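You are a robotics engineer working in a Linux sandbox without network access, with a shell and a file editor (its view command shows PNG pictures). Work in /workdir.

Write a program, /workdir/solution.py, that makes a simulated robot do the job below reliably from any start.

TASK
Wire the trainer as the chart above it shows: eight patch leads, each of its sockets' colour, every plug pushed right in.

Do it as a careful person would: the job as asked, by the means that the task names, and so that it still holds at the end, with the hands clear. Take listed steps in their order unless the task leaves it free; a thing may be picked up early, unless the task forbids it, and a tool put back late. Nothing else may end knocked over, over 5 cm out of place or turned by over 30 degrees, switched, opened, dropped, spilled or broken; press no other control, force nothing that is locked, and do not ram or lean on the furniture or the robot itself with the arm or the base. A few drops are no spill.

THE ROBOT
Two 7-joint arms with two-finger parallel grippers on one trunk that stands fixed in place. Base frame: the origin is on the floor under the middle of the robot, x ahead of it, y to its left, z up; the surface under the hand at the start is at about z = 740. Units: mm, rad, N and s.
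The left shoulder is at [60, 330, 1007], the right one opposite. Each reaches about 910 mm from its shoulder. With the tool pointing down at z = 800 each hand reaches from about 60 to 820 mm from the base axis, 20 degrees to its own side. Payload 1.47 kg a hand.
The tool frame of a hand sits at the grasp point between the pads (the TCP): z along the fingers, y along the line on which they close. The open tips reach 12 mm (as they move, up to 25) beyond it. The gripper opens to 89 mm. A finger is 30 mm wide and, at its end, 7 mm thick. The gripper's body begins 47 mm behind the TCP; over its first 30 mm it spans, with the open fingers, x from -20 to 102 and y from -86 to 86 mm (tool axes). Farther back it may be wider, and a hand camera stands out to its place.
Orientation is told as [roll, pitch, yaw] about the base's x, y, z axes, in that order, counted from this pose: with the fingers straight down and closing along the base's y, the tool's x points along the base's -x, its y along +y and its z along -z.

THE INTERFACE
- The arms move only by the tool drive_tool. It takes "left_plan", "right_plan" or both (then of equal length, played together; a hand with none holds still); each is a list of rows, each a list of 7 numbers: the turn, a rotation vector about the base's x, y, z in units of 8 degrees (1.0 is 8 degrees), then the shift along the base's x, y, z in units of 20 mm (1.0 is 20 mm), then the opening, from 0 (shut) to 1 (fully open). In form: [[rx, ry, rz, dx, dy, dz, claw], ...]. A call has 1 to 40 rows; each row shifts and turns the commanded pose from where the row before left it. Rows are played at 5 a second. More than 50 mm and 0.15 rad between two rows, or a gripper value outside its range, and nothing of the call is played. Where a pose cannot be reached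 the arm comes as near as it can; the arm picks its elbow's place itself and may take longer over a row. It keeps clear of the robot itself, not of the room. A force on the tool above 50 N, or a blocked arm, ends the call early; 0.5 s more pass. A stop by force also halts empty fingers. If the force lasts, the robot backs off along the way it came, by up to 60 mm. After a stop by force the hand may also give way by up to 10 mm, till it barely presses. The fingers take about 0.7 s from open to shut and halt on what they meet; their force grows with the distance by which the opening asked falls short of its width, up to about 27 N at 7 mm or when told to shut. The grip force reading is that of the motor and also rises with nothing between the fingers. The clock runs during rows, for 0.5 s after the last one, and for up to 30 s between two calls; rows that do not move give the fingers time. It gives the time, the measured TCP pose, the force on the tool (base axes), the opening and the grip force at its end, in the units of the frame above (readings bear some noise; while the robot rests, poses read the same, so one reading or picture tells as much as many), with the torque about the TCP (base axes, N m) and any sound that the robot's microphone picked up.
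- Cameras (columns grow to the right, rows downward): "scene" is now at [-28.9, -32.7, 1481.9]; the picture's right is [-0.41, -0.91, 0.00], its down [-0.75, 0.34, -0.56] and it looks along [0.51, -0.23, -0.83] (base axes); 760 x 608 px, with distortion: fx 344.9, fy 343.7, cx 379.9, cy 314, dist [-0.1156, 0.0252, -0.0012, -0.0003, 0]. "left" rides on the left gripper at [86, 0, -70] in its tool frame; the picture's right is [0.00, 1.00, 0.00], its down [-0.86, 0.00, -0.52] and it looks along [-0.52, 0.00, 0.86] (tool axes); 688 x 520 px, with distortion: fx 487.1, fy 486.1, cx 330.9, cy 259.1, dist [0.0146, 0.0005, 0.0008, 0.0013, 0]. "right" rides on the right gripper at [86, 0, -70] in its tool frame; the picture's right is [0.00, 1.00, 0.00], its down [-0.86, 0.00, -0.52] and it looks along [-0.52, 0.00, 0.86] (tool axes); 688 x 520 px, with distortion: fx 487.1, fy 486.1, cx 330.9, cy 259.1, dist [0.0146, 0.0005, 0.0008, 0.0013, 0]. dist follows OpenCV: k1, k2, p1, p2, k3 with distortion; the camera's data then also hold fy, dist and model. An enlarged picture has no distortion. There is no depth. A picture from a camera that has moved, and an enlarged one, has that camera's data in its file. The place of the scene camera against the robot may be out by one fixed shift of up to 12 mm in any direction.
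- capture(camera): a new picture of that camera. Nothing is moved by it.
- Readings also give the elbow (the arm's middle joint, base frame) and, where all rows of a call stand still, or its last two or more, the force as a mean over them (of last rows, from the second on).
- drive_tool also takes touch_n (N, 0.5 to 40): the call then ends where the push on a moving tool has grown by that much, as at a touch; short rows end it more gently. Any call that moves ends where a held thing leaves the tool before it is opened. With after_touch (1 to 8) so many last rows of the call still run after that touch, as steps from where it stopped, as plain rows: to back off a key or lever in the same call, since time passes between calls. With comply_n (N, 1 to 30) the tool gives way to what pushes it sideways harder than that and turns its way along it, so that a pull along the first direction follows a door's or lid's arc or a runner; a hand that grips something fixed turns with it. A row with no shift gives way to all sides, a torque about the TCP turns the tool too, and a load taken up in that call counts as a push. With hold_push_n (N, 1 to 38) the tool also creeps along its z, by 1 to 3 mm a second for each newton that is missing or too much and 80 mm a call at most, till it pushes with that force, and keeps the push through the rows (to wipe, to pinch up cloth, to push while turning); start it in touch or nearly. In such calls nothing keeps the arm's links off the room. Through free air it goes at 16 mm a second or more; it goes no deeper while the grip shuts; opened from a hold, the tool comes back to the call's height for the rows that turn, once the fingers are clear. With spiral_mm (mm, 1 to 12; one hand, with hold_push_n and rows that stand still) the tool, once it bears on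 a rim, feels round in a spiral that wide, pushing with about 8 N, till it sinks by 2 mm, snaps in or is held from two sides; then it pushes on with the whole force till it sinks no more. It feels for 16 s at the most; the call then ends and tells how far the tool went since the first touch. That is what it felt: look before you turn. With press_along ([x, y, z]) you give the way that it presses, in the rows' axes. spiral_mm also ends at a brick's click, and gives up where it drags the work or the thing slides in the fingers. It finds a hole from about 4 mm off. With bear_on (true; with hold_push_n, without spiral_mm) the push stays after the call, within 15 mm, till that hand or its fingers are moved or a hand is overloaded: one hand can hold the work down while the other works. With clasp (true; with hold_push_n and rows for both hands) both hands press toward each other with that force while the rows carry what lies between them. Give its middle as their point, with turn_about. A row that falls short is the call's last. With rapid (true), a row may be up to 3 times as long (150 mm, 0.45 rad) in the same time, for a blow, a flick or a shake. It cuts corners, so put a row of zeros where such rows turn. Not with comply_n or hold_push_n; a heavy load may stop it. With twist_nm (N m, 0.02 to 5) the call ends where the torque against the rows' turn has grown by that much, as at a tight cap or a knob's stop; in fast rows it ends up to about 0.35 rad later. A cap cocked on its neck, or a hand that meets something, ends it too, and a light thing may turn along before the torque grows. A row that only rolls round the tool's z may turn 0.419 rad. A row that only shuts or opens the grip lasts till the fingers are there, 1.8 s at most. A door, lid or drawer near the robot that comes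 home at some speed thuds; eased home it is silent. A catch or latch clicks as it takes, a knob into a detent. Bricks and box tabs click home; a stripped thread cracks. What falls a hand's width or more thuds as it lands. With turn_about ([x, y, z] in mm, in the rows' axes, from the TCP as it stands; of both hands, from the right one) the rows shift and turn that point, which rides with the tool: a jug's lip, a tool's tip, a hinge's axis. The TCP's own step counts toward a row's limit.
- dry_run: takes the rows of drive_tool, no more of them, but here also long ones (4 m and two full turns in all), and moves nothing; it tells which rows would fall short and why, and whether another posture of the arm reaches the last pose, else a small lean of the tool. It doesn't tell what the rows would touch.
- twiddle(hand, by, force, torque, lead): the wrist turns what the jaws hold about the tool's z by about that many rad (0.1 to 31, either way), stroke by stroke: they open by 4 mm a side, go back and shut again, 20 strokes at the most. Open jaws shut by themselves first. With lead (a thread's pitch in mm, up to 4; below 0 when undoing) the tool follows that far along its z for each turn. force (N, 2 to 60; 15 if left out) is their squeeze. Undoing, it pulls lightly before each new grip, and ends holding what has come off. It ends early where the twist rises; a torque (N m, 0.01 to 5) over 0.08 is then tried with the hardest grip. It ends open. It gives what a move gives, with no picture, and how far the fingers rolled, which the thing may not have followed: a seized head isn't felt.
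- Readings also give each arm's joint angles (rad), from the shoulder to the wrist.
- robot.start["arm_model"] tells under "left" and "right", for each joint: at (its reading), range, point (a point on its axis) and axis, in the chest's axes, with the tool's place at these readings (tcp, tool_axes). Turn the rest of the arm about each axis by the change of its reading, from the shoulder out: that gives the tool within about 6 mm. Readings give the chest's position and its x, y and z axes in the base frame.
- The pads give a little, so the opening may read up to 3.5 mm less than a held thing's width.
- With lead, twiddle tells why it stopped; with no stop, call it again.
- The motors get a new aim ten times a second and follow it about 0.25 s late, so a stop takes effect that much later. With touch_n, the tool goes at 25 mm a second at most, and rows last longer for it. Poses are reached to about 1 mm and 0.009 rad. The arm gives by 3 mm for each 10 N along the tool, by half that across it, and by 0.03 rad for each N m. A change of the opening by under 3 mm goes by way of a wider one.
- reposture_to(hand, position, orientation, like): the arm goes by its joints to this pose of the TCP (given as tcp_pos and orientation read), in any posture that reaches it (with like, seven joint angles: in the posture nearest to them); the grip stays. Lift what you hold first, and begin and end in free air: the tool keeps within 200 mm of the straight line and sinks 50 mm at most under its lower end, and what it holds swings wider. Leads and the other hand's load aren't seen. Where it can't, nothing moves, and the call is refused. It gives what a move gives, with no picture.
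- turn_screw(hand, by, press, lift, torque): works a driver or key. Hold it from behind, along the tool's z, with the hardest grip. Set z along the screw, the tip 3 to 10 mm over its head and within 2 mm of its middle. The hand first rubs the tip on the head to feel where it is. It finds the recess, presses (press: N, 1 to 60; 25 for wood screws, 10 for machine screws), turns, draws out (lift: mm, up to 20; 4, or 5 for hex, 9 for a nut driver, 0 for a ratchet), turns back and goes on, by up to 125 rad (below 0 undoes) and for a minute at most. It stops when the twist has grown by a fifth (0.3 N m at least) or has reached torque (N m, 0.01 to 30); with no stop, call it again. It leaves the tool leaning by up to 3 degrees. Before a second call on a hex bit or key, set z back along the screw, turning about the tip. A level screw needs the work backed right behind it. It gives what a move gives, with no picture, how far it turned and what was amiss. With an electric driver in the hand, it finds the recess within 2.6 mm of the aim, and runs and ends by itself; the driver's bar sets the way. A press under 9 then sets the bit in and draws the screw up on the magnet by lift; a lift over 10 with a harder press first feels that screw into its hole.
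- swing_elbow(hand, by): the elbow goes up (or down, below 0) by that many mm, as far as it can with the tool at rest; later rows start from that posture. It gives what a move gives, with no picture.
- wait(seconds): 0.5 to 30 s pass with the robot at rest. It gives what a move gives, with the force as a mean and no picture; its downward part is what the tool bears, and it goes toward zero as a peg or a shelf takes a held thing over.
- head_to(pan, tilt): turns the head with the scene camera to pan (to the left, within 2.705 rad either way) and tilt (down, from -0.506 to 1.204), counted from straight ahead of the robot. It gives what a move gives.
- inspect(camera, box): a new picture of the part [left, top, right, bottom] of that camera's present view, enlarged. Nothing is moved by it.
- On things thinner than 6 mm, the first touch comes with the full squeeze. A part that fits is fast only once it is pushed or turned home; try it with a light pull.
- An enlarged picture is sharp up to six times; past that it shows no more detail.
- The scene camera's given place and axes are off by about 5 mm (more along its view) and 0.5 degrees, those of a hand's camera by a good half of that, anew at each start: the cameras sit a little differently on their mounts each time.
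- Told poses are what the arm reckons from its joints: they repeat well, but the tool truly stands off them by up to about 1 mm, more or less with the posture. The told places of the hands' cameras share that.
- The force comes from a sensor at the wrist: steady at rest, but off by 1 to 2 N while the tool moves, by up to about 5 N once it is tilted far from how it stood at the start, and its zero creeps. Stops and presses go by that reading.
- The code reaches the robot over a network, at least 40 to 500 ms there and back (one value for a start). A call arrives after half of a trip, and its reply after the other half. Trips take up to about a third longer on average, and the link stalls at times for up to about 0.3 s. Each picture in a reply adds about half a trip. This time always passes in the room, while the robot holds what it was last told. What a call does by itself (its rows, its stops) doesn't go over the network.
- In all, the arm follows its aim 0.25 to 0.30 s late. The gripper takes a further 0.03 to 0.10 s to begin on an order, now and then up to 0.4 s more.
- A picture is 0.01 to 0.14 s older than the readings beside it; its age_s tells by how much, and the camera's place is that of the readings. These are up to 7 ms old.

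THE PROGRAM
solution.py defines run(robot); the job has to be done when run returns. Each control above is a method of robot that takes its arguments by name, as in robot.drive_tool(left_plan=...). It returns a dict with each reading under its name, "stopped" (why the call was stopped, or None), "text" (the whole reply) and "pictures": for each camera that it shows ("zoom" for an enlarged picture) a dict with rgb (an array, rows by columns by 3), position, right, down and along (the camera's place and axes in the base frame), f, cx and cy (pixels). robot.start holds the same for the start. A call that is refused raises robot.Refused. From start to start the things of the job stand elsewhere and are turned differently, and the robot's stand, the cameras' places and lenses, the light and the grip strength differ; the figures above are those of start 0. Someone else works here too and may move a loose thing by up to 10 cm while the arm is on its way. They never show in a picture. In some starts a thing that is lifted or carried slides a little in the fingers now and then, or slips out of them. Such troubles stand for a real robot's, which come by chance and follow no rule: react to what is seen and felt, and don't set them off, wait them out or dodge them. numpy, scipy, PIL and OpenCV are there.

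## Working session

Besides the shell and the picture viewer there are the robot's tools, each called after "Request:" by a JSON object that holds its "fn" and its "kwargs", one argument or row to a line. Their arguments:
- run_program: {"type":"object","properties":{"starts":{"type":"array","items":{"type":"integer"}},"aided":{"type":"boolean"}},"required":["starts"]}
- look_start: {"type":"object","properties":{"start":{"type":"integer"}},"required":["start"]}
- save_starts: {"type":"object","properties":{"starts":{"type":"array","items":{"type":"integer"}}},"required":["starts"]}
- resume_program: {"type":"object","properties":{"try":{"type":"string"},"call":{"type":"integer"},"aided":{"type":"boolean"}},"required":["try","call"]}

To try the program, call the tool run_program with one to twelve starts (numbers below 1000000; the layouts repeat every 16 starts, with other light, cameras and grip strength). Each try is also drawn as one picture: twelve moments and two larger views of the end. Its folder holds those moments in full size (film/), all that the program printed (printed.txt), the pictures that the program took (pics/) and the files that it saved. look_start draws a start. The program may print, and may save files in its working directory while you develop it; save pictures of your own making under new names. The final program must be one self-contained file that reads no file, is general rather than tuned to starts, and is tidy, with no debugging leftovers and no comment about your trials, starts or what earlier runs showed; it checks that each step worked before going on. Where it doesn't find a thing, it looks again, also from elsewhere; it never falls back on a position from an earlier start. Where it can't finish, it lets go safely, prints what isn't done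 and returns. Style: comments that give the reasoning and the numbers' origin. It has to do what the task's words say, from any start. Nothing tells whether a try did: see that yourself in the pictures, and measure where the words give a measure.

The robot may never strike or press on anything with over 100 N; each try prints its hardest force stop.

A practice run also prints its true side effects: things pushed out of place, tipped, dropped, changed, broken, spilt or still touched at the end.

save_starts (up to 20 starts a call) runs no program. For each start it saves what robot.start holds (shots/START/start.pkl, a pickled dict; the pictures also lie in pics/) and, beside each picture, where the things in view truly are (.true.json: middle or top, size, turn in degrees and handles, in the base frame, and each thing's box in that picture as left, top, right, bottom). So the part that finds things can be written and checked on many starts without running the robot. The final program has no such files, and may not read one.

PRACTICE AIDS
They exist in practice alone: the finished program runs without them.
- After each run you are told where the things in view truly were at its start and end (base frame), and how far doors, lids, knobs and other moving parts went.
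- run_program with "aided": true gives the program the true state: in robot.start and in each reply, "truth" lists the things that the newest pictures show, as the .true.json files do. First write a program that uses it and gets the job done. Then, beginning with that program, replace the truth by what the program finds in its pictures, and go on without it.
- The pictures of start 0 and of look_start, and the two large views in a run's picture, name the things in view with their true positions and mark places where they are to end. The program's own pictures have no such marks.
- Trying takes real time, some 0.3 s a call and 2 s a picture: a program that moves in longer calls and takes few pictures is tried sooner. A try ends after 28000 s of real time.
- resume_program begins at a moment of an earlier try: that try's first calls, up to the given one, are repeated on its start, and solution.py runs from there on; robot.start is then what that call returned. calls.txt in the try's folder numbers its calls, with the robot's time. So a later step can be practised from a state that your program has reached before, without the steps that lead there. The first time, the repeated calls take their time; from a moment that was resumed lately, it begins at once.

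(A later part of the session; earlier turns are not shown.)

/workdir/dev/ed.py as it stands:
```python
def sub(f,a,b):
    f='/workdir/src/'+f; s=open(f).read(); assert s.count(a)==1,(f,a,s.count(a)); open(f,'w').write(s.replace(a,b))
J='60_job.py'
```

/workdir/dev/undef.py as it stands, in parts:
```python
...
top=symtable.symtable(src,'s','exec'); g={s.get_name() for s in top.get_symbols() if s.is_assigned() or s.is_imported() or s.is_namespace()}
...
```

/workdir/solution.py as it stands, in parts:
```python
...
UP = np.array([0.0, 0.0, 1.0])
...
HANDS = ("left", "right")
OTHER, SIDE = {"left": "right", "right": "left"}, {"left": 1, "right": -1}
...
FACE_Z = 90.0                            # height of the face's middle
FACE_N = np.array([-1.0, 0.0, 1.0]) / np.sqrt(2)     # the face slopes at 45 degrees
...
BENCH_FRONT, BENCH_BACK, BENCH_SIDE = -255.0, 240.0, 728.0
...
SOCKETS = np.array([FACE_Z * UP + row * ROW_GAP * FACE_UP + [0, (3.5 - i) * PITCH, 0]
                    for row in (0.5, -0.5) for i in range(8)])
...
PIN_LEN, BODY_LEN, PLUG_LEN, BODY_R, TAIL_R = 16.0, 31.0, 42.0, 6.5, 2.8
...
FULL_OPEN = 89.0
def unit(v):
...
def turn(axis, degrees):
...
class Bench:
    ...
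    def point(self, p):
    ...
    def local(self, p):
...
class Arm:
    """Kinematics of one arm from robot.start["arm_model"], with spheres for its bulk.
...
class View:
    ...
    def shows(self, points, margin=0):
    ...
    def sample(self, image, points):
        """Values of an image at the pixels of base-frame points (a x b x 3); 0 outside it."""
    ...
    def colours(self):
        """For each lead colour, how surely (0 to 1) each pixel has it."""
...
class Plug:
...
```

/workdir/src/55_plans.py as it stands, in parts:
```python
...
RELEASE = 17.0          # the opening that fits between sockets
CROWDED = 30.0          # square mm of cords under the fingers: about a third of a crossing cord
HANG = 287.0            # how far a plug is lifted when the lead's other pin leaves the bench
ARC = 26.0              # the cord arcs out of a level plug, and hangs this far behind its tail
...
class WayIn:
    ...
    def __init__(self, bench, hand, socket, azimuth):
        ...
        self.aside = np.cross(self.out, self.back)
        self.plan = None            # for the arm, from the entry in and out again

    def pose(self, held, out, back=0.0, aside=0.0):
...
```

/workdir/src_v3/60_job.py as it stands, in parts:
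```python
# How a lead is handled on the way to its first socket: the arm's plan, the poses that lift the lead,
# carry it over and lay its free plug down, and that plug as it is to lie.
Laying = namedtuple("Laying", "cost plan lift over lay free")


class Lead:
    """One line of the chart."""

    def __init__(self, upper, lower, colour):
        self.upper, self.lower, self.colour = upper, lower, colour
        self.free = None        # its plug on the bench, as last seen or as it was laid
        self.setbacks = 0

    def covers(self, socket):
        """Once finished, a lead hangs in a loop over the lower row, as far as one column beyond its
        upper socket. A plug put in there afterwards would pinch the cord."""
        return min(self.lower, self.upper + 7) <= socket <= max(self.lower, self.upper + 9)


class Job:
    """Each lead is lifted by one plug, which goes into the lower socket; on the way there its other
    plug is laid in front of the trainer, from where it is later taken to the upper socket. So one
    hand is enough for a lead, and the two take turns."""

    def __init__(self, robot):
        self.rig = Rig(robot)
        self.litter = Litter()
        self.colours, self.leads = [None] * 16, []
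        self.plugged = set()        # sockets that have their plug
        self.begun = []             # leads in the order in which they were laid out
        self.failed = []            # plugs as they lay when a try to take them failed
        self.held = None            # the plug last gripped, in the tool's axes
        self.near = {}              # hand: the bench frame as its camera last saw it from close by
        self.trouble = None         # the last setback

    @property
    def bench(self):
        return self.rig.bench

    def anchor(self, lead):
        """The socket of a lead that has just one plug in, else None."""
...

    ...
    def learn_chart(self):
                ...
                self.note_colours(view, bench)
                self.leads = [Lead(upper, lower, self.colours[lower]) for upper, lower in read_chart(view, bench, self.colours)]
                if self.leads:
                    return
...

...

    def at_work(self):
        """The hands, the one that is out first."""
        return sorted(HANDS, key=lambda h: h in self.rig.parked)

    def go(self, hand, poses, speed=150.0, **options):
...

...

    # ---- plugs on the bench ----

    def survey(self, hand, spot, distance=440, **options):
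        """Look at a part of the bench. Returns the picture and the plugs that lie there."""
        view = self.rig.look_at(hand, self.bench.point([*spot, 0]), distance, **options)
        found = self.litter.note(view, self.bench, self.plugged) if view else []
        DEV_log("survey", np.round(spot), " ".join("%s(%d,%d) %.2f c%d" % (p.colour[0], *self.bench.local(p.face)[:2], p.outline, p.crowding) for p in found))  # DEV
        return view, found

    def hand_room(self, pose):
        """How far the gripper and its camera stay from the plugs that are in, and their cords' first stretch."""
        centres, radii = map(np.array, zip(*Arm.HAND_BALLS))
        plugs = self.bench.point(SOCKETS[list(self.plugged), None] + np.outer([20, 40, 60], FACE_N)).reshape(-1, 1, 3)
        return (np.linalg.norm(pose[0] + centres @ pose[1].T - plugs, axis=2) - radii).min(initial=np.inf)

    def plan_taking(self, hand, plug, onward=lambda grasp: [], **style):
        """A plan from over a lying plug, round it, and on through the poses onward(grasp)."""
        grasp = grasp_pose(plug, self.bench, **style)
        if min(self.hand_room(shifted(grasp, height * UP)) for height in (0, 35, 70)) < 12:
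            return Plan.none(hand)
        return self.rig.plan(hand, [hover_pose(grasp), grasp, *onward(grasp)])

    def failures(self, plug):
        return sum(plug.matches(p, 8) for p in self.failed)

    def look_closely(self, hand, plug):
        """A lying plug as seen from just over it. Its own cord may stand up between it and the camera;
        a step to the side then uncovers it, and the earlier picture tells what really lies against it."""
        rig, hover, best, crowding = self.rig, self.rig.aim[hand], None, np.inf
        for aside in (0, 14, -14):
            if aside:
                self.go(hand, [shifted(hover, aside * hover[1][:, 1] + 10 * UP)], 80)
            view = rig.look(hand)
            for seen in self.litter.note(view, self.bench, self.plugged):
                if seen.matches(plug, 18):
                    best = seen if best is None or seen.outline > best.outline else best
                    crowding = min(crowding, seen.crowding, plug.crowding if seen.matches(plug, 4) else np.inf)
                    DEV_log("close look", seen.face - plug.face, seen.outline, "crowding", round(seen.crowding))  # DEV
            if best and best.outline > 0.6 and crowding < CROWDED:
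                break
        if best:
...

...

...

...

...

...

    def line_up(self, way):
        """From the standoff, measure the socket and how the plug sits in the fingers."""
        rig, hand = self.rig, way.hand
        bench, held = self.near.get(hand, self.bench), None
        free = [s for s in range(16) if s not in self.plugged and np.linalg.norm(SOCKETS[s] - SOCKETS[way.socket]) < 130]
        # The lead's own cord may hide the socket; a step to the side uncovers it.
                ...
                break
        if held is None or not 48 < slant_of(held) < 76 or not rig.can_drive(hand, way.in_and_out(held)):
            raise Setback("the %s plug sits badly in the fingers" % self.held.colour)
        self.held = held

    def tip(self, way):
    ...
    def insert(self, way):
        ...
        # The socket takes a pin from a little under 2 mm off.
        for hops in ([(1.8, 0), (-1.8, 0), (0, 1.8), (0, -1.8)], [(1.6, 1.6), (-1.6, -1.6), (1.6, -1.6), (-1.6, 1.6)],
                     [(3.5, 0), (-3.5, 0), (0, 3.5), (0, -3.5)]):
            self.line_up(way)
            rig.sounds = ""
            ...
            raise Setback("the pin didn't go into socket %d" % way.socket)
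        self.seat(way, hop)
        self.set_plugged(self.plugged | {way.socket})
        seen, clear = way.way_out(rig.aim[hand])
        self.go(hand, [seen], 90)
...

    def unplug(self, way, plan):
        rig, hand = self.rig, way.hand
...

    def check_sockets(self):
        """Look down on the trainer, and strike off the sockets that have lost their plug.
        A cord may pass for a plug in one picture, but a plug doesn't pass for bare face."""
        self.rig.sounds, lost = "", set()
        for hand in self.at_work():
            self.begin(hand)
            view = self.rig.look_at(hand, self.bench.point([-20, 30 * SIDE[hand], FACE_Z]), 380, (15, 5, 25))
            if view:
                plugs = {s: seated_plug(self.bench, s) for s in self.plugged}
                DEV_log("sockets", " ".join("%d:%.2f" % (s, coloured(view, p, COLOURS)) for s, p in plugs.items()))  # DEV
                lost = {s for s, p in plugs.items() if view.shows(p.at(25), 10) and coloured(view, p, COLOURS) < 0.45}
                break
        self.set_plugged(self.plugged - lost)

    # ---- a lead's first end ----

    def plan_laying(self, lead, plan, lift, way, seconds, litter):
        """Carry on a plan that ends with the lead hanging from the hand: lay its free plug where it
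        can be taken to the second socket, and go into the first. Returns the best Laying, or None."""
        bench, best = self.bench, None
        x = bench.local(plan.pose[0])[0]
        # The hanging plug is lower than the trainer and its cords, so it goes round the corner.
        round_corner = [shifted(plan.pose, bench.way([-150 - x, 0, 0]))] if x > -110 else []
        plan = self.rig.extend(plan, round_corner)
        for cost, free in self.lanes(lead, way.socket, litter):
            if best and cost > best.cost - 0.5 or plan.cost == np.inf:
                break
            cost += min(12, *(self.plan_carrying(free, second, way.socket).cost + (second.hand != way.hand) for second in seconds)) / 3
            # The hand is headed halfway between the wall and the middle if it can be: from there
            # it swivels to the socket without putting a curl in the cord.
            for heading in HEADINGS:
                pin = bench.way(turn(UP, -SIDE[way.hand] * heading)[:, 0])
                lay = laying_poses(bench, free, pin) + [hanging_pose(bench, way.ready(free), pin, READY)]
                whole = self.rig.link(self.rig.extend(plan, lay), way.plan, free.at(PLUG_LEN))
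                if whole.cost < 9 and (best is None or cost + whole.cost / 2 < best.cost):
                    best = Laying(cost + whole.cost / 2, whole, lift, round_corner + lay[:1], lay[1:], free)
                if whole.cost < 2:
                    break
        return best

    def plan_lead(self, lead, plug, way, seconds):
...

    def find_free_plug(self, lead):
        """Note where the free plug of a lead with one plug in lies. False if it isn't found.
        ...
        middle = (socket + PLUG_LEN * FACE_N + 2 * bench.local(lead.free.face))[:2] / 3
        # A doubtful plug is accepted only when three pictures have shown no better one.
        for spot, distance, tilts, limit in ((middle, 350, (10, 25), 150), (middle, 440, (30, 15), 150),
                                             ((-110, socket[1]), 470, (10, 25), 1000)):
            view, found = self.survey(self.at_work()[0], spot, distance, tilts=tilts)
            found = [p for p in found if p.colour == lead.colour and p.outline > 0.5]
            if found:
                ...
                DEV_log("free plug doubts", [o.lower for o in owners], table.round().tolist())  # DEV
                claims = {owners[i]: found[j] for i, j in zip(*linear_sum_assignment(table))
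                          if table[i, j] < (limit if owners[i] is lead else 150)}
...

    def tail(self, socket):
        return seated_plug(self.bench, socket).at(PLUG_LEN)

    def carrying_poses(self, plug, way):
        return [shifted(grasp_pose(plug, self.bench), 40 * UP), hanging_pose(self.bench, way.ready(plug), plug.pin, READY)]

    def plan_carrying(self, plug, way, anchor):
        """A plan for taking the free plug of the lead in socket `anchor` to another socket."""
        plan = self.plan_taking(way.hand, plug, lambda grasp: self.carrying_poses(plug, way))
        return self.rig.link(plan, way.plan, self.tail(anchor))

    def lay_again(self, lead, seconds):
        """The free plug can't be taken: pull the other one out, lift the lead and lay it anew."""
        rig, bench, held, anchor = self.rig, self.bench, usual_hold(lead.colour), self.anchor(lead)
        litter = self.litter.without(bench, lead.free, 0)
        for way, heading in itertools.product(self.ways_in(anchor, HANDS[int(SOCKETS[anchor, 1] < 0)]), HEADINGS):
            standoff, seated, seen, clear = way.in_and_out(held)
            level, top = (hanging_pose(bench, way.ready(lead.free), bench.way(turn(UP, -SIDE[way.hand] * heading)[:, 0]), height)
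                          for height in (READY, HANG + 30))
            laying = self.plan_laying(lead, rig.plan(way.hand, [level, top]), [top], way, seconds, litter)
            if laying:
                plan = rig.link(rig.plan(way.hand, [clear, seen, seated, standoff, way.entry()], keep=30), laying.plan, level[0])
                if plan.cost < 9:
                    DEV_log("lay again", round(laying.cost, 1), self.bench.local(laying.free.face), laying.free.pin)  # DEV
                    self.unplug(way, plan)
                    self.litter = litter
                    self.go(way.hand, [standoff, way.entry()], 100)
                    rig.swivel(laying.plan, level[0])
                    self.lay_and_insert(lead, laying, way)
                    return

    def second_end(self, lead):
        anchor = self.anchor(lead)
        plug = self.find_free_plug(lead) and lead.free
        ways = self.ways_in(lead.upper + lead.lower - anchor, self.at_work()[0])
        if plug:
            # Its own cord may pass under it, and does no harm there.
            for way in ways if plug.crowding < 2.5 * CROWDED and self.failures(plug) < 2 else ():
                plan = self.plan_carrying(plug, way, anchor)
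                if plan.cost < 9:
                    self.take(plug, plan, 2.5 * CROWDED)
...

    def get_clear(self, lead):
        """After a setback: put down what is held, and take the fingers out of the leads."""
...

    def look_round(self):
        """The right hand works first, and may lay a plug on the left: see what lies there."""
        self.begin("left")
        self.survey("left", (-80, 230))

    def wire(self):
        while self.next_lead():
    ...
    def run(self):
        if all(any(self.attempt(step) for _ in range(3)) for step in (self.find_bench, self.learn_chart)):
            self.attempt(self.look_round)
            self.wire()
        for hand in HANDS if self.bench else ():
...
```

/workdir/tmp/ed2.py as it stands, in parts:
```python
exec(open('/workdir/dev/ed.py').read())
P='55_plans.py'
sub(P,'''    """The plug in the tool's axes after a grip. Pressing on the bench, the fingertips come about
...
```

```bash
cd /workdir && cat > tmp/ed3.py <<'EOF'
import re
old=open('/workdir/tmp/60_old.py').read()
def part(a,b):
    i=old.index(a); j=old.index(b,i); return old[i:j]
head='''# How a lead is handled on the way to its first socket: the arm's plan, the poses that lift the lead,
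# carry it over and lay its free plug down, and that plug as it is to lie.
Laying = namedtuple("Laying", "cost plan lift over lay free")


class Lead:
    """One line of the chart."""

    def __init__(self, upper, lower, colour):
        self.upper, self.lower, self.colour = upper, lower, colour
        # Once finished, it hangs in a loop over these lower sockets, and a plug put in there
        # afterwards would pinch its cord. So it waits for them with one plug on the bench.
        self.span = set(range(min(lower, upper + 8), max(lower, upper + 8) + 1))
        self.free = None        # its plug on the bench, as last seen or as it was laid
        self.setbacks = 0


def in_order(leads):
    """The lower row is filled outward from one socket, so that a hand can always come in over empty
    ones. Of these orders, that in which leads wait least, and hands least often have to come in
    from the middle of the row."""
    orders = [[s] for s in range(8, 16)]
    for _ in range(7):
        orders = [order + [s] for order in orders for s in (min(order) - 1, max(order) + 1) if 8 <= s < 16]
    best = min(orders, key=lambda order: (
        sum(max(map(order.index, lead.span)) - order.index(lead.lower) for lead in leads)
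        + sum((s < order[0]) != (s < 12) for s in order[1:]) / 2))
    return sorted(leads, key=lambda lead: best.index(lead.lower))


class Job:
    """Each lead is lifted by one plug, which goes into the lower socket; on the way there its other
    plug is laid in front of the trainer, from where it is later taken to the upper socket. So one
    hand is enough for a lead, and the two take turns."""

    def __init__(self, robot):
        self.rig = Rig(robot)
        self.litter = Litter()
        self.colours, self.leads = [None] * 16, []
        self.plugged = set()        # sockets that have their plug
        self.begun = []             # leads in the order in which they were laid out
        self.failed = []            # (plug as it lay, grip) of each try to take one that failed
        self.missed = []            # ways into sockets that failed
        self.tried = []             # places to which plugs have been moved
        self.grip, self.held = USUAL, None      # the last grip, and its plug in the tool's axes
        self.near = {}              # hand: the bench frame as its camera last saw it from close by
        self.trouble = None         # the last setback

'''
mid1=part('    @property\n    def bench','    # ---- plugs on the bench')
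mid1=mid1.replace('''                self.leads = [Lead(upper, lower, self.colours[lower]) for upper, lower in read_chart(view, bench, self.colours)]
''','''                self.leads = in_order([Lead(upper, lower, self.colours[lower])
                                       for upper, lower in read_chart(view, bench, self.colours)])
''').replace('''    def at_work(self):
        """The hands, the one that is out first."""
        return sorted(HANDS, key=lambda h: h in self.rig.parked)
''','''    def hands(self, y=0.0):
        """The hands, the better one first for work at this y of the bench frame: near the middle
        that which is out, else that of the side."""
        return sorted(HANDS, key=lambda hand: 200 * (hand in self.rig.parked) - y * SIDE[hand])
''')
bench='''    # ---- plugs on the bench ----

    def survey(self, spot, distance=440, **options):
        """Look at a part of the bench. Returns the picture and the plugs that lie there."""
        view = None
        for hand in self.hands(spot[1]):
            if view is None:
                self.begin(hand)
                view = self.rig.look_at(hand, self.bench.point([*spot, 0]), distance, **options)
        found = self.litter.note(view, self.bench, self.plugged) if view else []
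        DEV_log("survey", np.round(spot), " ".join("%s(%d,%d) %.2f c%d/%d" % (p.colour[0], *self.bench.local(p.face)[:2], p.outline, *crowding(p)) for p in found))  # DEV
        return view, found

    def hand_room(self, pose):
        """How far the gripper's body and camera stay from the plugs that are in, and their cords' first stretch."""
        centres, radii = map(np.array, zip(*Arm.HAND_BALLS[:-2]))
        plugs = self.bench.point(SOCKETS[list(self.plugged), None] + np.outer([20, 40, 60], FACE_N)).reshape(-1, 1, 3)
        return (np.linalg.norm(pose[0] + centres @ pose[1].T - plugs, axis=2) - radii).min(initial=np.inf)

    def failures(self, plug, grip=None):
        """How often it has failed to take a plug as it lies now, by this grip or by any."""
        return sum(plug.matches(other, 8) and (grip is None or grip[:3] == tried[:3]) for other, tried in self.failed)

    def grips(self, plug, for_socket=True):
        """The grips that have room round a lying plug, as (cost, grip), best first. For a socket it has
        to sit in the fingers as usual. Just to move it any grip will do, and an upright one keeps
        the camera well off the cord."""
        slants, twists, behinds = (([SLANT], (0, -18, 18, -35, 35), [GRIP_BEHIND]) if for_socket else
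                                   ((90, 75, 105, 60, 120), (0, -20, 20, 180, 160, 200), (GRIP_BEHIND, 8, -2, 28)))
        found = []
        for slant, twist in itertools.product(slants, twists):
            options = []
            for behind, opening in itertools.product(behinds, (OPEN, NARROW)):
                grip = Grip(slant, twist, behind)
                # Turned by a degree, the 30 mm of a pad need 0.6 mm more room for the plug.
                grip = grip._replace(opening=opening + 0.6 * abs(skew(grip)))
                cords, high = crowding(plug, grip)
                if high < 8 and bite(grip) > 9 and not self.failures(plug, grip):
                    options.append((cords / 12 + (opening < OPEN) / 2 + abs(slant - slants[0]) / 30 + abs(skew(grip)) / 12
                                    + abs(behind - GRIP_BEHIND) / 25, grip))
            found += sorted(options)[:1]
        return sorted(o for o in found if o[0] < 7 or not for_socket)

    def plan_taking(self, hand, plug, grip, onward=()):
        """A plan from over a lying plug, round it, and on through further poses."""
        grasp = grasp_pose(plug, self.bench, grip)
        if min(self.hand_room(shifted(grasp, height * UP)) for height in (0, 35, 70)) < 12:
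            return Plan.none(hand)
        return self.rig.plan(hand, [hover_pose(grasp), grasp, *onward])

    def look_closely(self, hand, plug):
        """A lying plug as seen from just over it. Its own cord may stand up between it and the camera;
        a step to the side then uncovers it."""
        rig, hover, sightings = self.rig, self.rig.aim[hand], []
        for aside in (0, 14, -14):
            if aside:
                self.go(hand, [shifted(hover, aside * hover[1][:, 1] + 10 * UP)], 80)
            view = rig.look(hand)
            sightings += [p for p in lying_plugs(view, self.bench, self.plugged, [plug.colour]) if p.matches(plug)]
            DEV_log("close look", [((p.face - plug.face)[:2].round(1).tolist(), round(p.outline, 2)) for p in sightings])  # DEV
            if any(p.outline > 0.6 for p in sightings):
                break
        if not sightings and coloured(view, plug, [plug.colour]) < 0.9:
            raise Setback("the %s plug isn't where it was" % plug.colour)
        return max(sightings, key=lambda p: p.outline, default=plug)

    def take(self, plug, grip, plan, cord=False):
        """Pick up a lying plug, or a stretch of cord, till it is clear of the bench."""
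        rig, hand = self.rig, plan.hand
        self.begin(hand)
        self.failed.append((plug, grip))
        DEV_log("take", hand, plug.colour, self.bench.local(plug.face), plug.pin, grip, crowding(plug, grip), plan.cost)  # DEV
        if abs(rig.claw[hand] * FULL_OPEN - grip.opening) > 1:
            rig.grip(hand, grip.opening)
        if not rig.travel(hand, plan.first, plan.costs):
            raise Setback("no way to the %s plug" % plug.colour)
        grasp = grasp_pose(plug if cord else self.look_closely(hand, plug), self.bench, grip)
        # Straight down, so that the camera doesn't shove the plug along by its cord.
        # The last stretch, a little more than the height of two plugs, is felt for.
        self.go(hand, [shifted(grasp, 75 * UP), shifted(grasp, 28 * UP)], 110)
        if rig.drive(hand, [shifted(grasp, 8 * UP)], 25, touch_n=4.0):
            rig.drive(hand, [shifted(grasp, -5 * UP)], 15, touch_n=2.0)
        DEV_log("touch", rig.pose(hand)[0] - grasp[0])  # DEV
        if rig.pose(hand)[0][2] - grasp[0][2] > 5.5:
            raise Setback("the fingers came down on something")
        rig.look(hand)  # DEV
        rig.grip(hand, 0)
        # On a plug's cone they would close further, and on a plug and a cord less far.
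        if not (1 < rig.width(hand) < 5.5 if cord else 11.2 < rig.width(hand) < 14):
            rig.grip(hand, grip.opening)
            raise Setback("the fingers didn't close on the %s lead alone" % plug.colour)
        self.grip, self.held = grip, usual_hold(plug.colour, grip)
        self.go(hand, [shifted(grasp, 25 * UP)], 80)
        self.failed.pop()

    def put_down(self, hand, grasp):
        """Lower the held plug from just over this pose, let it go and back off."""
        rig = self.rig
        rig.drive(hand, [shifted(grasp, -3 * UP)], 20, touch_n=2.0)
        rig.grip(hand, min(OPEN, self.grip.opening))
        self.go(hand, [shifted(rig.aim[hand], 60 * UP), hover_pose(grasp)], 120)

    def carry(self, hand, plug, poses):
        """Carry a plug that has just been taken, and feel for its cord. If that is caught, or plugged
        in after all, the plug is put back. A lead weighs next to nothing, and a socket holds 10 N."""
        rig, start = self.rig, self.rig.aim[hand]
        if not rig.drive(hand, poses, 125, touch_n=6.0):
            self.failed += [(plug, self.grip)] * 2
            if rig.width(hand) > 9:
                height = max(0, rig.pose(hand)[0][2] - start[0][2] - 30)
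                self.go(hand, [shifted(start, height * UP), start], 80)
                self.put_down(hand, shifted(start, -25 * UP))
            raise Setback("the %s lead couldn't be lifted" % plug.colour)

    def lanes(self, lead, socket, litter):
        """Where a lead's free plug may be laid while the other is in this socket, as (cost, plug),
        best first: on bare bench in front of the trainer and along it, pointing away from the socket."""
        bench, room, same, options = self.bench, litter.room(), litter.room([lead.colour]), {}
        kin = np.array([other.free.face for other in self.waiting(lead.colour) if other is not lead]).reshape(-1, 3)
        plugs = np.array([p.at(GRIP_BEHIND) for p in litter.plugs]).reshape(-1, 3)
        # A lead that has to wait lies farthest out, and on no other lead.
        waits = bool(lead.span - self.plugged - {lead.lower})
        for x, toward, lean, far in itertools.product((-150, -165, -180, -195), (1, -1), (0, 15), (70, 100, 130, 160)):
            pin = turn(UP, toward * lean) @ [0, toward, 0]
            tail = np.array([x, SOCKETS[socket, 1] + toward * far, BODY_R])
            plug = Plug(lead.colour, bench.point(tail + PLUG_LEN * pin), bench.way(pin))
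            body, dragged = (litter.index(bench, plug.at(np.arange(a, b, 8))) for a, b in ((-16, 70), (-PIN_LEN - DRAG, -16)))
            line = lead_line(bench, socket, plug)
            on_others = max(0, 15 - room[litter.index(bench, line)].min()) / 10 + (nearest(plugs, line) < 25).sum()
            cost = (max(0, 42 - room[body].min()) / 5 + max(0, 20 - room[dragged].min()) / 12
                    + max(0, 60 - same[body].min()) / 30 + np.maximum(0, 100 - nearest(kin, plug.face[None])).sum() / 25
                    + max(0, 60 - self.hand_room(grasp_pose(plug, bench))) / 15
                    + max(0, BENCH_FRONT + 50 - (tail + (PLUG_LEN + PIN_LEN + DRAG) * pin)[0]) / 12
                    # At 205 mm from tail to tail the cord has too little slack to curl up behind the plug.
                    + abs(np.linalg.norm(tail - SOCKETS[socket] - PLUG_LEN * FACE_N) - 205) / 22
                    + ((x + 195) / 40 + 1.6 * on_others if waits else abs(x + 175) / 60 + 0.4 * on_others))
            options.setdefault((toward, far, x < -170), []).append((cost, plug))
        # Of lanes that are much the same to the arm, only the best is kept.
        return sorted((min(alike, key=lambda o: o[0]) for alike in options.values()), key=lambda o: o[0])

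    def places(self, plug):
        """Where a loose plug may be moved to, as (cost, plug): beside or in front of the trainer,
        clear of other leads and pointing toward the middle."""
        bench, room, found = self.bench, self.litter.room(), []
        for x, y, swing in itertools.product(range(-190, -60, 30), range(-375, 400, 30), (0, -20, 20, -45, 45, -90, 90, 135, -135, 180)):
            place = Plug(plug.colour, bench.point([x, y, BODY_R]), turn(UP, swing) @ plug.pin)
            away = np.linalg.norm(place.face - plug.face)
            if (x < -125 or abs(y) > 230) and 80 < away < 400 and bench.local(place.at(PLUG_LEN))[0] > BENCH_FRONT + 40:
                clear = room[self.litter.index(bench, place.at(np.arange(-10, 50, 10)))].min()
                found.append((away / 120 + max(0, 40 - clear) / 5 + 2 * (1 + bench.way([0, np.sign(y), 0]) @ place.pin), place))
        return found

    def least_turned(self, places, pin):
        """The places in order for a plug that now points along `pin`. Those that it has been laid at
        before, to no avail, come last."""
        pin = unit(pin * [1, 1, 0])
        return [p for _, p in sorted(places, key=lambda o: o[0] + np.arccos(np.clip(o[1].pin @ pin, -1, 1))
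                                     + 3 * sum(o[1].matches(p, 40) for p in self.tried))]

    def move_plug(self, plug, places, usable):
        """Take a plug by any grip that reaches it, and lay it at the best of the places at which
        usable(place) holds. Returns it as it was laid, or None if there is no way."""
        bench, grips = self.bench, self.grips(plug, False) if self.failures(plug) < 5 else []
        takes = [take for hand in self.hands(bench.local(plug.face)[1]) for take in itertools.islice(
            ((hand, grip) for _, grip in grips if self.plan_taking(hand, plug, grip).cost < 7), 4)]
        places = filter(usable, self.least_turned(places, plug.pin)[:24]) if takes else ()
        for place, (hand, grip) in ((p, t) for p in itertools.islice(places, 4) for t in takes):
            target = grasp_pose(place, bench, squared(grip))
            onward = [shifted(grasp_pose(plug, bench, grip), 60 * UP - 15 * plug.pin), shifted(target, 60 * UP), shifted(target, 16 * UP)]
            plan = self.plan_taking(hand, plug, grip, onward)
            if plan.cost < 7:
                DEV_log("move plug", plug.colour, bench.local(plug.face), "to", bench.local(place.face), place.pin, tuple(grip), plan.cost)  # DEV
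                self.tried.append(place)
                self.take(plug, grip, plan)
                self.carry(hand, plug, onward)
                self.put_down(hand, target)
                return place
        return None

    def pull_cord(self, end, near, places):
        """Where a plug can't be gripped or isn't in sight: pinch the cord that runs on from the plug
        `end`, near a point, lift it and lay it along one of the places. Returns that place, or None."""
        rig, bench = self.rig, self.bench
        spot = bench.local(near)[:2]
        view = self.survey(spot, 380)[0]
        stretches = bare_cords(view, bench, self.plugged, end.colour, near) if view else []
        stretches = [s for s, tied in zip(stretches, tied_to(view, end, stretches)) if tied and not self.failures(s)]
        for stretch, hand, slant, twist in itertools.product(stretches[:5], self.hands(spot[1]), (90, 70, 110), (0, 180)):
            grip = Grip(slant, twist, 0, OPEN)
            grasp, length = grasp_pose(stretch, bench, grip), min(np.linalg.norm(stretch.face - near) + 30, 150)
            for place in self.least_turned(places, near - stretch.face)[:4] if self.plan_taking(hand, stretch, grip).cost < 7 else ():
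                # The plug hangs, touches down with its pin and falls over as the hand draws back.
                onward = [shifted(grasp, (point - stretch.face) * [1, 1, 0] + height * UP) for point, height in (
                    (stretch.face, length + 15), (place.at(-PIN_LEN), length + 15), (place.at(length - PIN_LEN), 30))]
                plan = self.plan_taking(hand, stretch, grip, onward)
                if plan.cost < 7:
                    DEV_log("pull cord", end.colour, bench.local(stretch.face), "to", bench.local(place.face), place.pin, tuple(grip), plan.cost)  # DEV
                    self.tried.append(place)
                    self.take(stretch, grip, plan, cord=True)
                    rig.drive(hand, onward, 125, touch_n=4.0)
                    rig.grip(hand, OPEN)
                    return place
        return None

    def set_aside(self, hand, lead):
        """Lay the held plug on the bench, in front of the trainer."""
        rig, bench, anchor = self.rig, self.bench, self.anchor(lead)
        pose = rig.pose(hand)
        x, _, z = bench.local(pose[0])
        clear = [shifted(pose, bench.way(30 * FACE_N)), shifted(pose, bench.way([min(-20, -170 - x), 0, max(20, 180 - z)]))]
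        lanes = self.lanes(lead, lead.lower if anchor is None else anchor, self.litter)
        for place in self.least_turned(lanes, pose[1] @ self.held.pin + 2 * pose[1][:, 2]):
            for steeper in (0, 15):
                target = grasp_pose(place, bench, squared(self.grip)._replace(slant=self.grip.slant + steeper))
                poses = clear + [shifted(target, 80 * UP), shifted(target, 28 * UP)]
                if rig.can_drive(hand, poses):
                    lead.free = place
                    self.go(hand, poses, 100)
                    self.put_down(hand, target)
                    return
        # The hand can't be turned to lay it flat: it lets go as low as it gets.
        lead.free = Plug(lead.colour, clear[-1][0], pose[1] @ self.held.pin)
        self.go(hand, clear, 100)
        rig.drive(hand, [shifted(clear[-1], -bench.local(clear[-1][0])[2] * UP)], 25, touch_n=3.0)
        rig.grip(hand, OPEN)

    # ---- sockets ----

    def way_in(self, socket, hand):
        """The best way for a hand into a socket, between the plugs already there, or None. It comes
        to the lower row from the side, and to the upper one from half above."""
        held, options = usual_hold(None), []
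        for azimuth in (90, 80, 70, 55, 47, 40, 33, 25, 15, 0, -20, -38, -55, -70, -80):
            way = WayIn(self.bench, hand, socket, azimuth * SIDE[hand])
            fingers, body = way.room(self.plugged - {socket}), self.hand_room(way.pose(held, -PIN_LEN))
            misses = sum((w.socket, w.hand) == (socket, hand) and abs(w.azimuth - way.azimuth) < 12 for w in self.missed)
            if fingers > (2.5 if socket < 8 else -1):
                way.cost = (abs(abs(azimuth) - (35 if socket < 8 else 80)) / 20 + (azimuth < 0) + misses
                            + max(0, 8 - fingers) / 4 + max(0, 12 - body) / 3)
                options.append(way)
        best = None
        for way in sorted(options, key=lambda w: w.cost):
            if way.cost < (best.cost if best else 12):
                way.plan = self.rig.plan(hand, [way.entry(), *way.in_and_out(held)], keep=30)
                way.cost += way.plan.cost
                best = way if way.cost < (best.cost if best else 12) else best
        DEV_log("way in", socket, hand, best and (round(best.cost, 1), best.azimuth))  # DEV
        return best

    def ways_in(self, socket):
        ways = [way for way in (self.way_in(socket, hand) for hand in HANDS) if way]
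        if not ways:
            raise Setback("neither hand can get at socket %d" % socket)
        return sorted(ways, key=lambda way: way.cost)

'''
sock=part('    def line_up','    def unplug')
sock=sock.replace('''        if held is None or not 48 < slant_of(held) < 76 or not rig.can_drive(hand, way.in_and_out(held)):
            raise Setback("the %s plug sits badly in the fingers" % self.held.colour)
        self.held = held
''','''        self.held = held if held and abs(slant_of(held) - SLANT) < 15 else usual_hold(self.held.colour)
''').replace('''        for hops in ([(1.8, 0), (-1.8, 0), (0, 1.8), (0, -1.8)], [(1.6, 1.6), (-1.6, -1.6), (1.6, -1.6), (-1.6, 1.6)],
                     [(3.5, 0), (-3.5, 0), (0, 3.5), (0, -3.5)]):
''','''        for hops in ([(1.8, 0), (-1.8, 0), (0, 1.8), (0, -1.8)], [(2.2, 2.2), (-2.2, -2.2), (2.2, -2.2), (-2.2, 2.2)]):
''').replace('''        rig, hand = self.rig, way.hand
        # The socket takes''','''        rig, hand = self.rig, way.hand
        self.missed.append(way)
        # The socket takes''').replace('''        self.seat(way, hop)
''','''        self.seat(way, hop)
        self.missed.pop()
''')
rest='''    def check_sockets(self):
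        """Look down on the trainer, and strike off the sockets that have lost their plug: those whose
        place is bare from each of two sides."""
        rig, lost, seen = self.rig, set(self.plugged), set()
        rig.sounds = ""
        for aside in (40, -40):
            for hand in self.hands() if lost else ():
                self.begin(hand)
                # The fingers hide what lies beyond the middle of the picture.
                view = rig.look_at(hand, self.bench.point([50, aside, FACE_Z]), 400, (15, 25, 5))
                if view:
                    fingers, plugs = hull_mask(view, view.fingers), {s: seated_plug(self.bench, s) for s in lost}
                    DEV_log("sockets", " ".join("%d:%.2f" % (s, coloured(view, p, COLOURS)) for s, p in plugs.items()))  # DEV
                    shown = {s for s, p in plugs.items() if view.shows(p.at(25), 10) and not view.sample(fingers, p.rims()[None]).any()}
                    lost -= {s for s in shown if coloured(view, plugs[s], COLOURS) > 0.45}
                    seen |= shown
                    break
        self.set_plugged(self.plugged - (lost & seen))

    # ---- a lead's first end ----

    def plan_lead(self, lead, plug, grip, way, seconds):
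        """Plan to lift a lead by this lying plug, lay the other one where it can be taken to the
        second socket, and go into the first. Returns the best Laying, or None."""
        bench, taken, best = self.bench, plug.turned(grip.twist, grip.behind), None
        # Straight up at first, since the pin may be next to the trainer's side. Then to over the other
        # plug, which so leaves the bench without a swing; or nearer, where the reach is too short for that.
        mate = (self.litter.joined(bench, plug)[1] + [plug])[0]
        for inward in (0, 70, 140):
            lift = [shifted(grasp_pose(taken, bench), 170 * UP - 15 * taken.pin)] + [
                hanging_pose(bench, mate.face - bench.way([inward, 0, 0]), taken.pin, HANG + h) for h in (-60, 30)]
            plan = self.plan_taking(way.hand, plug, grip, lift)
            if plan.cost < 6:
                break
        else:
            return None
        # The hanging plug is lower than the trainer and its cords, so it goes round the corner.
        x = bench.local(plan.pose[0])[0]
        round_corner = [shifted(plan.pose, bench.way([-150 - x, 0, 0]))] if x > -110 else []
        plan = self.rig.extend(plan, round_corner)
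        for cost, free in self.lanes(lead, way.socket, self.litter.without(bench, plug)):
            if best and cost > best.cost - 0.5 or plan.cost == np.inf:
                break
            cost += min(12, *(self.plan_carrying(free, USUAL, second, way.socket).cost + (second.hand != way.hand)
                              for second in seconds)) / 3
            # The plug is headed halfway between the wall and the way it will point in the socket, if it
            # can be: from there the hand swivels to the socket without putting a curl in the cord.
            for heading in HEADINGS:
                pin = bench.way(turn(UP, -np.sign(way.azimuth) * heading)[:, 0])
                lay = laying_poses(bench, free, pin) + [hanging_pose(bench, way.ready(free), pin, READY)]
                whole = self.rig.link(self.rig.extend(plan, lay), way.plan, free.at(PLUG_LEN))
                if whole.cost < 9 and (best is None or cost + whole.cost / 2 < best.cost):
                    best = Laying(cost + whole.cost / 2, whole, lift, round_corner + lay[:1], lay[1:], free)
                if whole.cost < 2:
                    break
        return best

    def loose_plugs(self, lead):
        """The plugs of a lead's colour that belong to no plugged lead, in one part of the bench after
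        another. The side of its socket comes first."""
        side = np.sign(SOCKETS[lead.lower, 1])
        spots = [(x, y * side) for x, y in ((-40, 290), (60, 330), (-150, 330), (-130, 0), (-60, 520), (-110, -230), (40, -330))]
        if lead.free:       # a lead was on its way to the socket
            spots.insert(0, (-140, (SOCKETS[lead.lower, 1] + self.bench.local(lead.free.face)[1]) / 2))
        for spot in spots:
            found = self.survey(spot)[1]
            for other in self.waiting(lead.colour):
                if not any(other.free.matches(p) for p in self.litter.plugs):
                    self.find_free_plug(other)
            found = [p for p in found if p.colour == lead.colour and p.outline > 0.55 and not self.owned(p)]
            if found:
                yield sorted(found, key=self.awkwardness)

    def awkwardness(self, plug):
        """A lead whose other plug is free too lies on top. Those near the sockets go first, as that
        clears the strip where free plugs are laid."""
        x, y = self.bench.local(plug.face)[:2]
        return (6 * (1 - plug.outline) + 2 * self.failures(plug) + abs(y) / 200 + max(0, x + 100) / 100
                + sum(min(crowding(mate)[0], 60) / 25 for mate in self.litter.joined(self.bench, plug)[1][:1]))

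    def choose_laying(self, lead, plugs, ways, seconds):
        """The best way to begin a lead by one of these plugs, as (plug, grip, way in, Laying), or None."""
        best = (np.inf, None)
        options = [(self.awkwardness(plug) + cost + way.cost / 2, plug, grip, way)
                   for plug in plugs if self.failures(plug) < 3 for cost, grip in self.grips(plug) for way in ways]
        for cost, plug, grip, way in sorted(options, key=lambda o: o[0]):
            laying = cost < best[0] - 1.5 and self.plan_lead(lead, plug, grip, way, seconds)
            if laying and cost + laying.cost / 2 < best[0]:
                best = (cost + laying.cost / 2, (plug, grip, way, laying))
        return best[1]

    def bring_out(self, plugs, usable):
        """None of these plugs can be taken as it lies: move one to a place at which it can, else to any."""
        return (any(self.move_plug(plug, self.places(plug), test) for test in (usable, bool) for plug in plugs)
                or any(self.pull_cord(plug, plug.face, self.places(plug)) for plug in plugs))

    def first_end(self, lead):
        ways, seconds = self.ways_in(lead.lower), self.ways_in(lead.upper)
        for found in self.loose_plugs(lead):
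            choice = self.choose_laying(lead, found, ways, seconds)
            if choice:
                break
            if self.bring_out(found, lambda place: any(self.plan_lead(lead, place, USUAL, way, seconds) for way in ways)):
                raise Setback("a lead had to be moved first")
        else:
            raise Setback("no %s lead could be taken" % lead.colour)
        plug, grip, way, laying = choice
        DEV_log("lay", self.bench.local(plug.face), round(laying.cost, 1), self.bench.local(laying.free.face), laying.free.pin, "heading", laying.lay[0][1] @ usual_hold(None).pin)  # DEV
        self.take(plug, grip, laying.plan)
        self.carry(way.hand, plug, laying.lift)
        self.litter, lead.free = self.litter.without(self.bench, plug), laying.free
        self.begun = [other for other in self.begun if other is not lead] + [lead]
        self.go(way.hand, laying.over, 150, gently=True)
        self.go(way.hand, laying.lay, 110)
        self.litter.add(self.bench, laying.free)
        self.rig.swivel(way.plan, laying.free.at(PLUG_LEN))
        self.insert(way)
        # Before anything else is laid beside it, it is noted where the free plug came to lie.
        if self.next_lead() is not lead:
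            self.find_free_plug(lead)

    # ---- a lead's second end ----

'''
ff=part('    def find_free_plug','    def tail(')
ff=ff.replace('''        # A doubtful plug is accepted only when three pictures have shown no better one.
        for spot, distance, tilts, limit in ((middle, 350, (10, 25), 150), (middle, 440, (30, 15), 150),
                                             ((-110, socket[1]), 470, (10, 25), 1000)):
            view, found = self.survey(self.at_work()[0], spot, distance, tilts=tilts)
''','''        best = (1000, None)
        for spot, distance, tilts in ((middle, 350, (10, 25)), (middle, 440, (30, 15)),
                                      ((-110, socket[1] + 90), 470, (10, 25)), ((-110, socket[1] - 90), 470, (10, 25))):
            view, found = self.survey(spot, distance, tilts=tilts)
''')
i=ff.index('                claims = {')
ff=ff[:i]+'''                for i, j in zip(*linear_sum_assignment(table)):
                    DEV_log("free plug", owners[i].lower, bench.local(found[j].face), found[j].pin, "expected", bench.local(owners[i].free.face), owners[i].free.pin)  # DEV
                    if table[i, j] < 150:
                        owners[i].free = found[j]
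                    if owners[i] is lead and table[i, j] < best[0]:
                        best = (table[i, j], found[j])
            # A doubtful plug is accepted only when all pictures have shown no better one.
            if best[0] < 150:
                break
        lead.free = best[1] or lead.free
        return best[1] is not None

'''
second='''    def tail(self, socket):
        return seated_plug(self.bench, socket).at(PLUG_LEN)

    def carrying_poses(self, plug, grip, way):
        taken = plug.turned(grip.twist, grip.behind)
        return [shifted(grasp_pose(taken, self.bench), 40 * UP), hanging_pose(self.bench, way.ready(taken), taken.pin, READY)]

    def plan_carrying(self, plug, grip, way, anchor):
        """A plan for taking the free plug of the lead in socket `anchor` to another socket."""
        plan = self.plan_taking(way.hand, plug, grip, self.carrying_poses(plug, grip, way))
        return self.rig.link(plan, way.plan, self.tail(anchor))

    def choose_carrying(self, plug, ways, anchor):
        """The best way to take a free plug to its socket, as (grip, way in, plan), or None."""
        best = (np.inf, None)
        options = [(cost + way.cost / 2 + (way.hand in self.rig.parked) / 2, grip, way)
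                   for cost, grip in self.grips(plug) for way in ways if self.failures(plug) < 3]
        for cost, grip, way in sorted(options, key=lambda o: o[0]):
            plan = self.plan_carrying(plug, grip, way, anchor) if cost < best[0] - 0.5 else Plan.none(way.hand)
            if plan.cost < 9 and cost + plan.cost / 2 < best[0]:
                best = (cost + plan.cost / 2, (grip, way, plan))
        return best[1]

    def second_end(self, lead):
        anchor = self.anchor(lead)
        found = self.find_free_plug(lead)
        plug, ways = lead.free, self.ways_in(lead.upper + lead.lower - anchor)
        rest, choice = self.litter.without(self.bench, plug, 0), found and self.choose_carrying(plug, ways, anchor)
        if not choice:
            lanes = self.lanes(lead, anchor, rest)
            place = found and self.move_plug(plug, lanes, lambda place: any(
                self.plan_carrying(place, USUAL, way, anchor).cost < 6 for way in ways))
            # A plug that isn't in sight most likely hangs over the bench's edge.
            near = plug.face if found else self.bench.point([BENCH_FRONT, self.bench.local(plug.face)[1], 0])
            place = place or self.pull_cord(seated_plug(self.bench, anchor, lead.colour), near, lanes)
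            if place:
                self.litter, lead.free = rest, place
            raise Setback("the free %s plug couldn't be taken as it lay" % lead.colour)
        grip, way, plan = choice
        self.take(plug, grip, plan)
        self.carry(way.hand, plug, self.carrying_poses(plug, grip, way))
        self.litter = rest
        self.rig.swivel(way.plan, self.tail(anchor))
        self.insert(way)

    # ---- the whole job ----

    def next_lead(self):
        """A lead is finished as soon as its loop will cover no empty socket and no other lead lies on it."""
        todo = [lead for lead in self.leads if not {lead.upper, lead.lower} <= self.plugged and lead.setbacks < PATIENCE]
        waiting = [lead for lead in reversed(self.waiting()) if lead in todo]
        fresh = [lead for lead in todo if lead not in waiting]
        lines = [lead_line(self.bench, self.anchor(lead), lead.free) for lead in waiting]
        ready = [lead for k, lead in enumerate(waiting) if not any(other.lower in lead.span for other in fresh)
                 and all(nearest(lines[k], later).min() > 15 for later in lines[:k])]
        return (ready + fresh + [None])[0]

'''
tail=old[old.index('    def get_clear'):]
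tail=tail.replace('''    def look_round(self):
        """The right hand works first, and may lay a plug on the left: see what lies there."""
        self.begin("left")
        self.survey("left", (-80, 230))

''','').replace('''            self.attempt(self.look_round)
''','''            # The first lead's free plug may be laid toward the other side: see what lies there.
            self.attempt(self.survey, (-80, -230 * np.sign(SOCKETS[self.leads[0].lower, 1])), tidy=False)
''')
open('/workdir/src/60_job.py','w').write(head+mid1+bench+sock+rest+ff+second+tail)
EOF
python tmp/ed3.py && python - <<'EOF'
exec(open('/workdir/dev/ed.py').read())
sub('55_plans.py','''        self.plan = None            # for the arm, from the entry in and out again
''','''        self.plan, self.cost = None, 0.0        # the arm's plan, from the entry in and out again
''')
sub('55_plans.py','''CROWDED = 30.0          # square mm of cords under the fingers: about a third of a crossing cord
''','')
EOF
./build.sh && python dev/undef.py; wc -l solution.py; grep -n "at_work\|CROWDED" solution.py
```

```text
unused ['__init__']
2137 solution.py
```

```bash
cd /workdir && ls -la src solution.py
sed -n '/def find_free_plug/,/def tail/p' src/60_job.py; sed -n '/def get_clear/,$p' src/60_job.py
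```

```text
-rw-r--r-- 1 agent agent 118247 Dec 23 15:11 solution.py

src:
total 132
drwxr-xr-x  2 agent agent  4096 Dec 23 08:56 .
drwxr-xr-x 12 agent agent  4096 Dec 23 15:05 ..
-rw-r--r--  1 agent agent  5163 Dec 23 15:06 10_geometry.py
-rw-r--r--  1 agent agent  7846 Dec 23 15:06 20_arm.py
-rw-r--r--  1 agent agent  7212 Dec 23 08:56 30_camera.py
-rw-r--r--  1 agent agent  7522 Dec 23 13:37 40_trainer.py
-rw-r--r--  1 agent agent 13814 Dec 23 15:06 45_plugs.py
-rw-r--r--  1 agent agent 15498 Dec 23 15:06 50_rig.py
-rw-r--r--  1 agent agent 12005 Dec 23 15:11 55_plans.py
-rw-r--r--  1 agent agent 46516 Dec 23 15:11 60_job.py
    def find_free_plug(self, lead):
        """Note where the free plug of a lead with one plug in lies. False if it isn't found.

        Other plugs of its colour may lie near it. It is one that wasn't known as a loose lead's, to
        which the colour runs on from the socket, and near where it should be. Waiting leads of the
        same colour claim their own plugs by the same signs."""
        bench, loose = self.bench, [p for p in self.litter.plugs if not self.owned(p)]

        def doubts(owner, view, found):
            seated = seated_plug(bench, self.anchor(owner), lead.colour)
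            return [min(150, np.linalg.norm(p.face - owner.free.face)) + 100 * (1 - p.outline)
                    + [0, 70, 1000][any(p.matches(q) for q in loose) + (not tied)]
                    + 1000 * (np.linalg.norm(p.at(PLUG_LEN) - seated.at(PLUG_LEN)) > CORD_LEN + 10)
                    for p, tied in zip(found, tied_to(view, seated, found))]

        socket = SOCKETS[self.anchor(lead)]
        middle = (socket + PLUG_LEN * FACE_N + 2 * bench.local(lead.free.face))[:2] / 3
        best = (1000, None)
        for spot, distance, tilts in ((middle, 350, (10, 25)), (middle, 440, (30, 15)),
                                      ((-110, socket[1] + 90), 470, (10, 25)), ((-110, socket[1] - 90), 470, (10, 25))):
            view, found = self.survey(spot, distance, tilts=tilts)
            found = [p for p in found if p.colour == lead.colour and p.outline > 0.5]
            if found:
                owners = [o for o in self.waiting(lead.colour) if o is lead or view.shows(o.free.at(15), 20)]
                table = np.array([doubts(owner, view, found) for owner in owners])
                DEV_log("free plug doubts", [o.lower for o in owners], table.round().tolist())  # DEV
                for i, j in zip(*linear_sum_assignment(table)):
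                    DEV_log("free plug", owners[i].lower, bench.local(found[j].face), found[j].pin, "expected", bench.local(owners[i].free.face), owners[i].free.pin)  # DEV
                    if table[i, j] < 150:
                        owners[i].free = found[j]
                    if owners[i] is lead and table[i, j] < best[0]:
                        best = (table[i, j], found[j])
            # A doubtful plug is accepted only when all pictures have shown no better one.
            if best[0] < 150:
                break
        lead.free = best[1] or lead.free
        return best[1] is not None

    def tail(self, socket):
    def get_clear(self, lead):
        """After a setback: put down what is held, and take the fingers out of the leads."""
        rig = self.rig
        for hand in set(HANDS) - rig.parked:
            if self.holding(hand):
                self.attempt(self.set_aside, hand, lead, tidy=False)
            if rig.claw[hand] == 0:
                rig.grip(hand, RELEASE)
            pose = rig.pose(hand)
            if self.bench and self.bench.gap(pose[0]) < 70:
                back = shifted(pose, -55 * pose[1][:, 2] + 10 * UP)
                rig.drive(hand, [back], 60)
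                rig.drive(hand, [shifted(back, 50 * UP)], 80)

    def attempt(self, step, *args, tidy=True):
        """Do a step. False after a setback."""
        try:
            step(*args)
            return True
        except Setback as setback:
            DEV_log("SETBACK", setback)  # DEV
            self.trouble = setback
            if tidy:
                self.attempt(self.get_clear, *(args or [None]), tidy=False)
            return False

    def wire(self):
        while self.next_lead():
            lead = self.next_lead()
            DEV_log("=== lead", lead.upper, lead.lower, self.anchor(lead))  # DEV
            lead.setbacks += not self.attempt(self.first_end if self.anchor(lead) is None else self.second_end, lead)
            DEV_shot(self)  # DEV
            # A plug that is pulled out pops.
            if "pop" in self.rig.sounds or not self.next_lead():
                self.attempt(self.check_sockets)

    def run(self):
        if all(any(self.attempt(step) for _ in range(3)) for step in (self.find_bench, self.learn_chart)):
            # The first lead's free plug may be laid toward the other side: see what lies there.
            self.attempt(self.survey, (-80, -230 * np.sign(SOCKETS[self.leads[0].lower, 1])), tidy=False)
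            self.wire()
        for hand in HANDS if self.bench else ():
            any(self.attempt(self.park, hand, tidy=False) for _ in range(2))
        DEV_shot(self)  # DEV
        empty = sorted(set(range(16)) - self.plugged)
        if empty:
            print("Not done: no plug in " + ", ".join("%s socket %d" % (("upper", "lower")[s // 8], s % 8 + 1) for s in empty)
                  + " (counted from the left). Last trouble: %s." % self.trouble)
        else:
            print("All eight leads are in.")


def run(robot):
    Job(robot).run()
```

```bash
cd /workdir && cat tmp/t3.py | head -40; ls tmp/*.pkl
```

```text
exec(open('/workdir/dev/off.py').read())
import re
DEV['file']='/dev/null'
R=[]
for d in sorted(glob.glob('/workdir/runs/015_start*')):
    s=int(d.split('start')[1]); L=open(d+'/log.txt').read().splitlines(); cur=[]; col=None
    for l in L:
        n=int(l[1:].split()[0]) if l.startswith('[') else 0
        m=re.search(r'=== lead (\d+)',l)
        if m: col=cols[int(m[1])]; cur=[]
        if '] rings' in l: cur.append(n)
        m=re.search(r'probe \(0, 0\) from .* to \[ *([-\d.]+)',l)
        if m and cur: R.append((s,cur[0],col,float(m[1]))); cur=[]
        if 'sits badly' in l and cur: R.append((s,cur[0],col,None)); cur=[]
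pickle.dump(R,open('tmp/holds.pkl','wb'))
out=[]
for s,n,col,dep in R:
    v,pose,b,st=load(15,n,s); h=gripped_plug(v,pose,usual_hold(col)); u=usual_hold(col); back=np.cross(u.pin,[0,1,0])
    pts=pose[0]+np.array([[(0,y,z) for y in (-5,-2.5,0,2.5,5)] for z in (38,41,44,47)])@pose[1].T
    sw=v.sample(v.colours()[col],pts).mean()
    out.append((s,n,dep,h and round(float((h.face-u.face)@back),1),h and round(float(slant_of(h))),round(float(sw),2)))
ok=[o for o in out if o[2] is not None and o[2]>5 and o[3] is not None]
a=np.array([o[3:] for o in ok]); print(len(ok),len(out)); print(np.percentile(a,[0,3,10,50,90,97,100],axis=0).T)
for o in out:
    if o not in ok or abs(o[3]+1)>2.5 or o[5]>0.7: print(o,end=' ')
tmp/benches.pkl
tmp/holds.pkl
tmp/plugs.pkl
```

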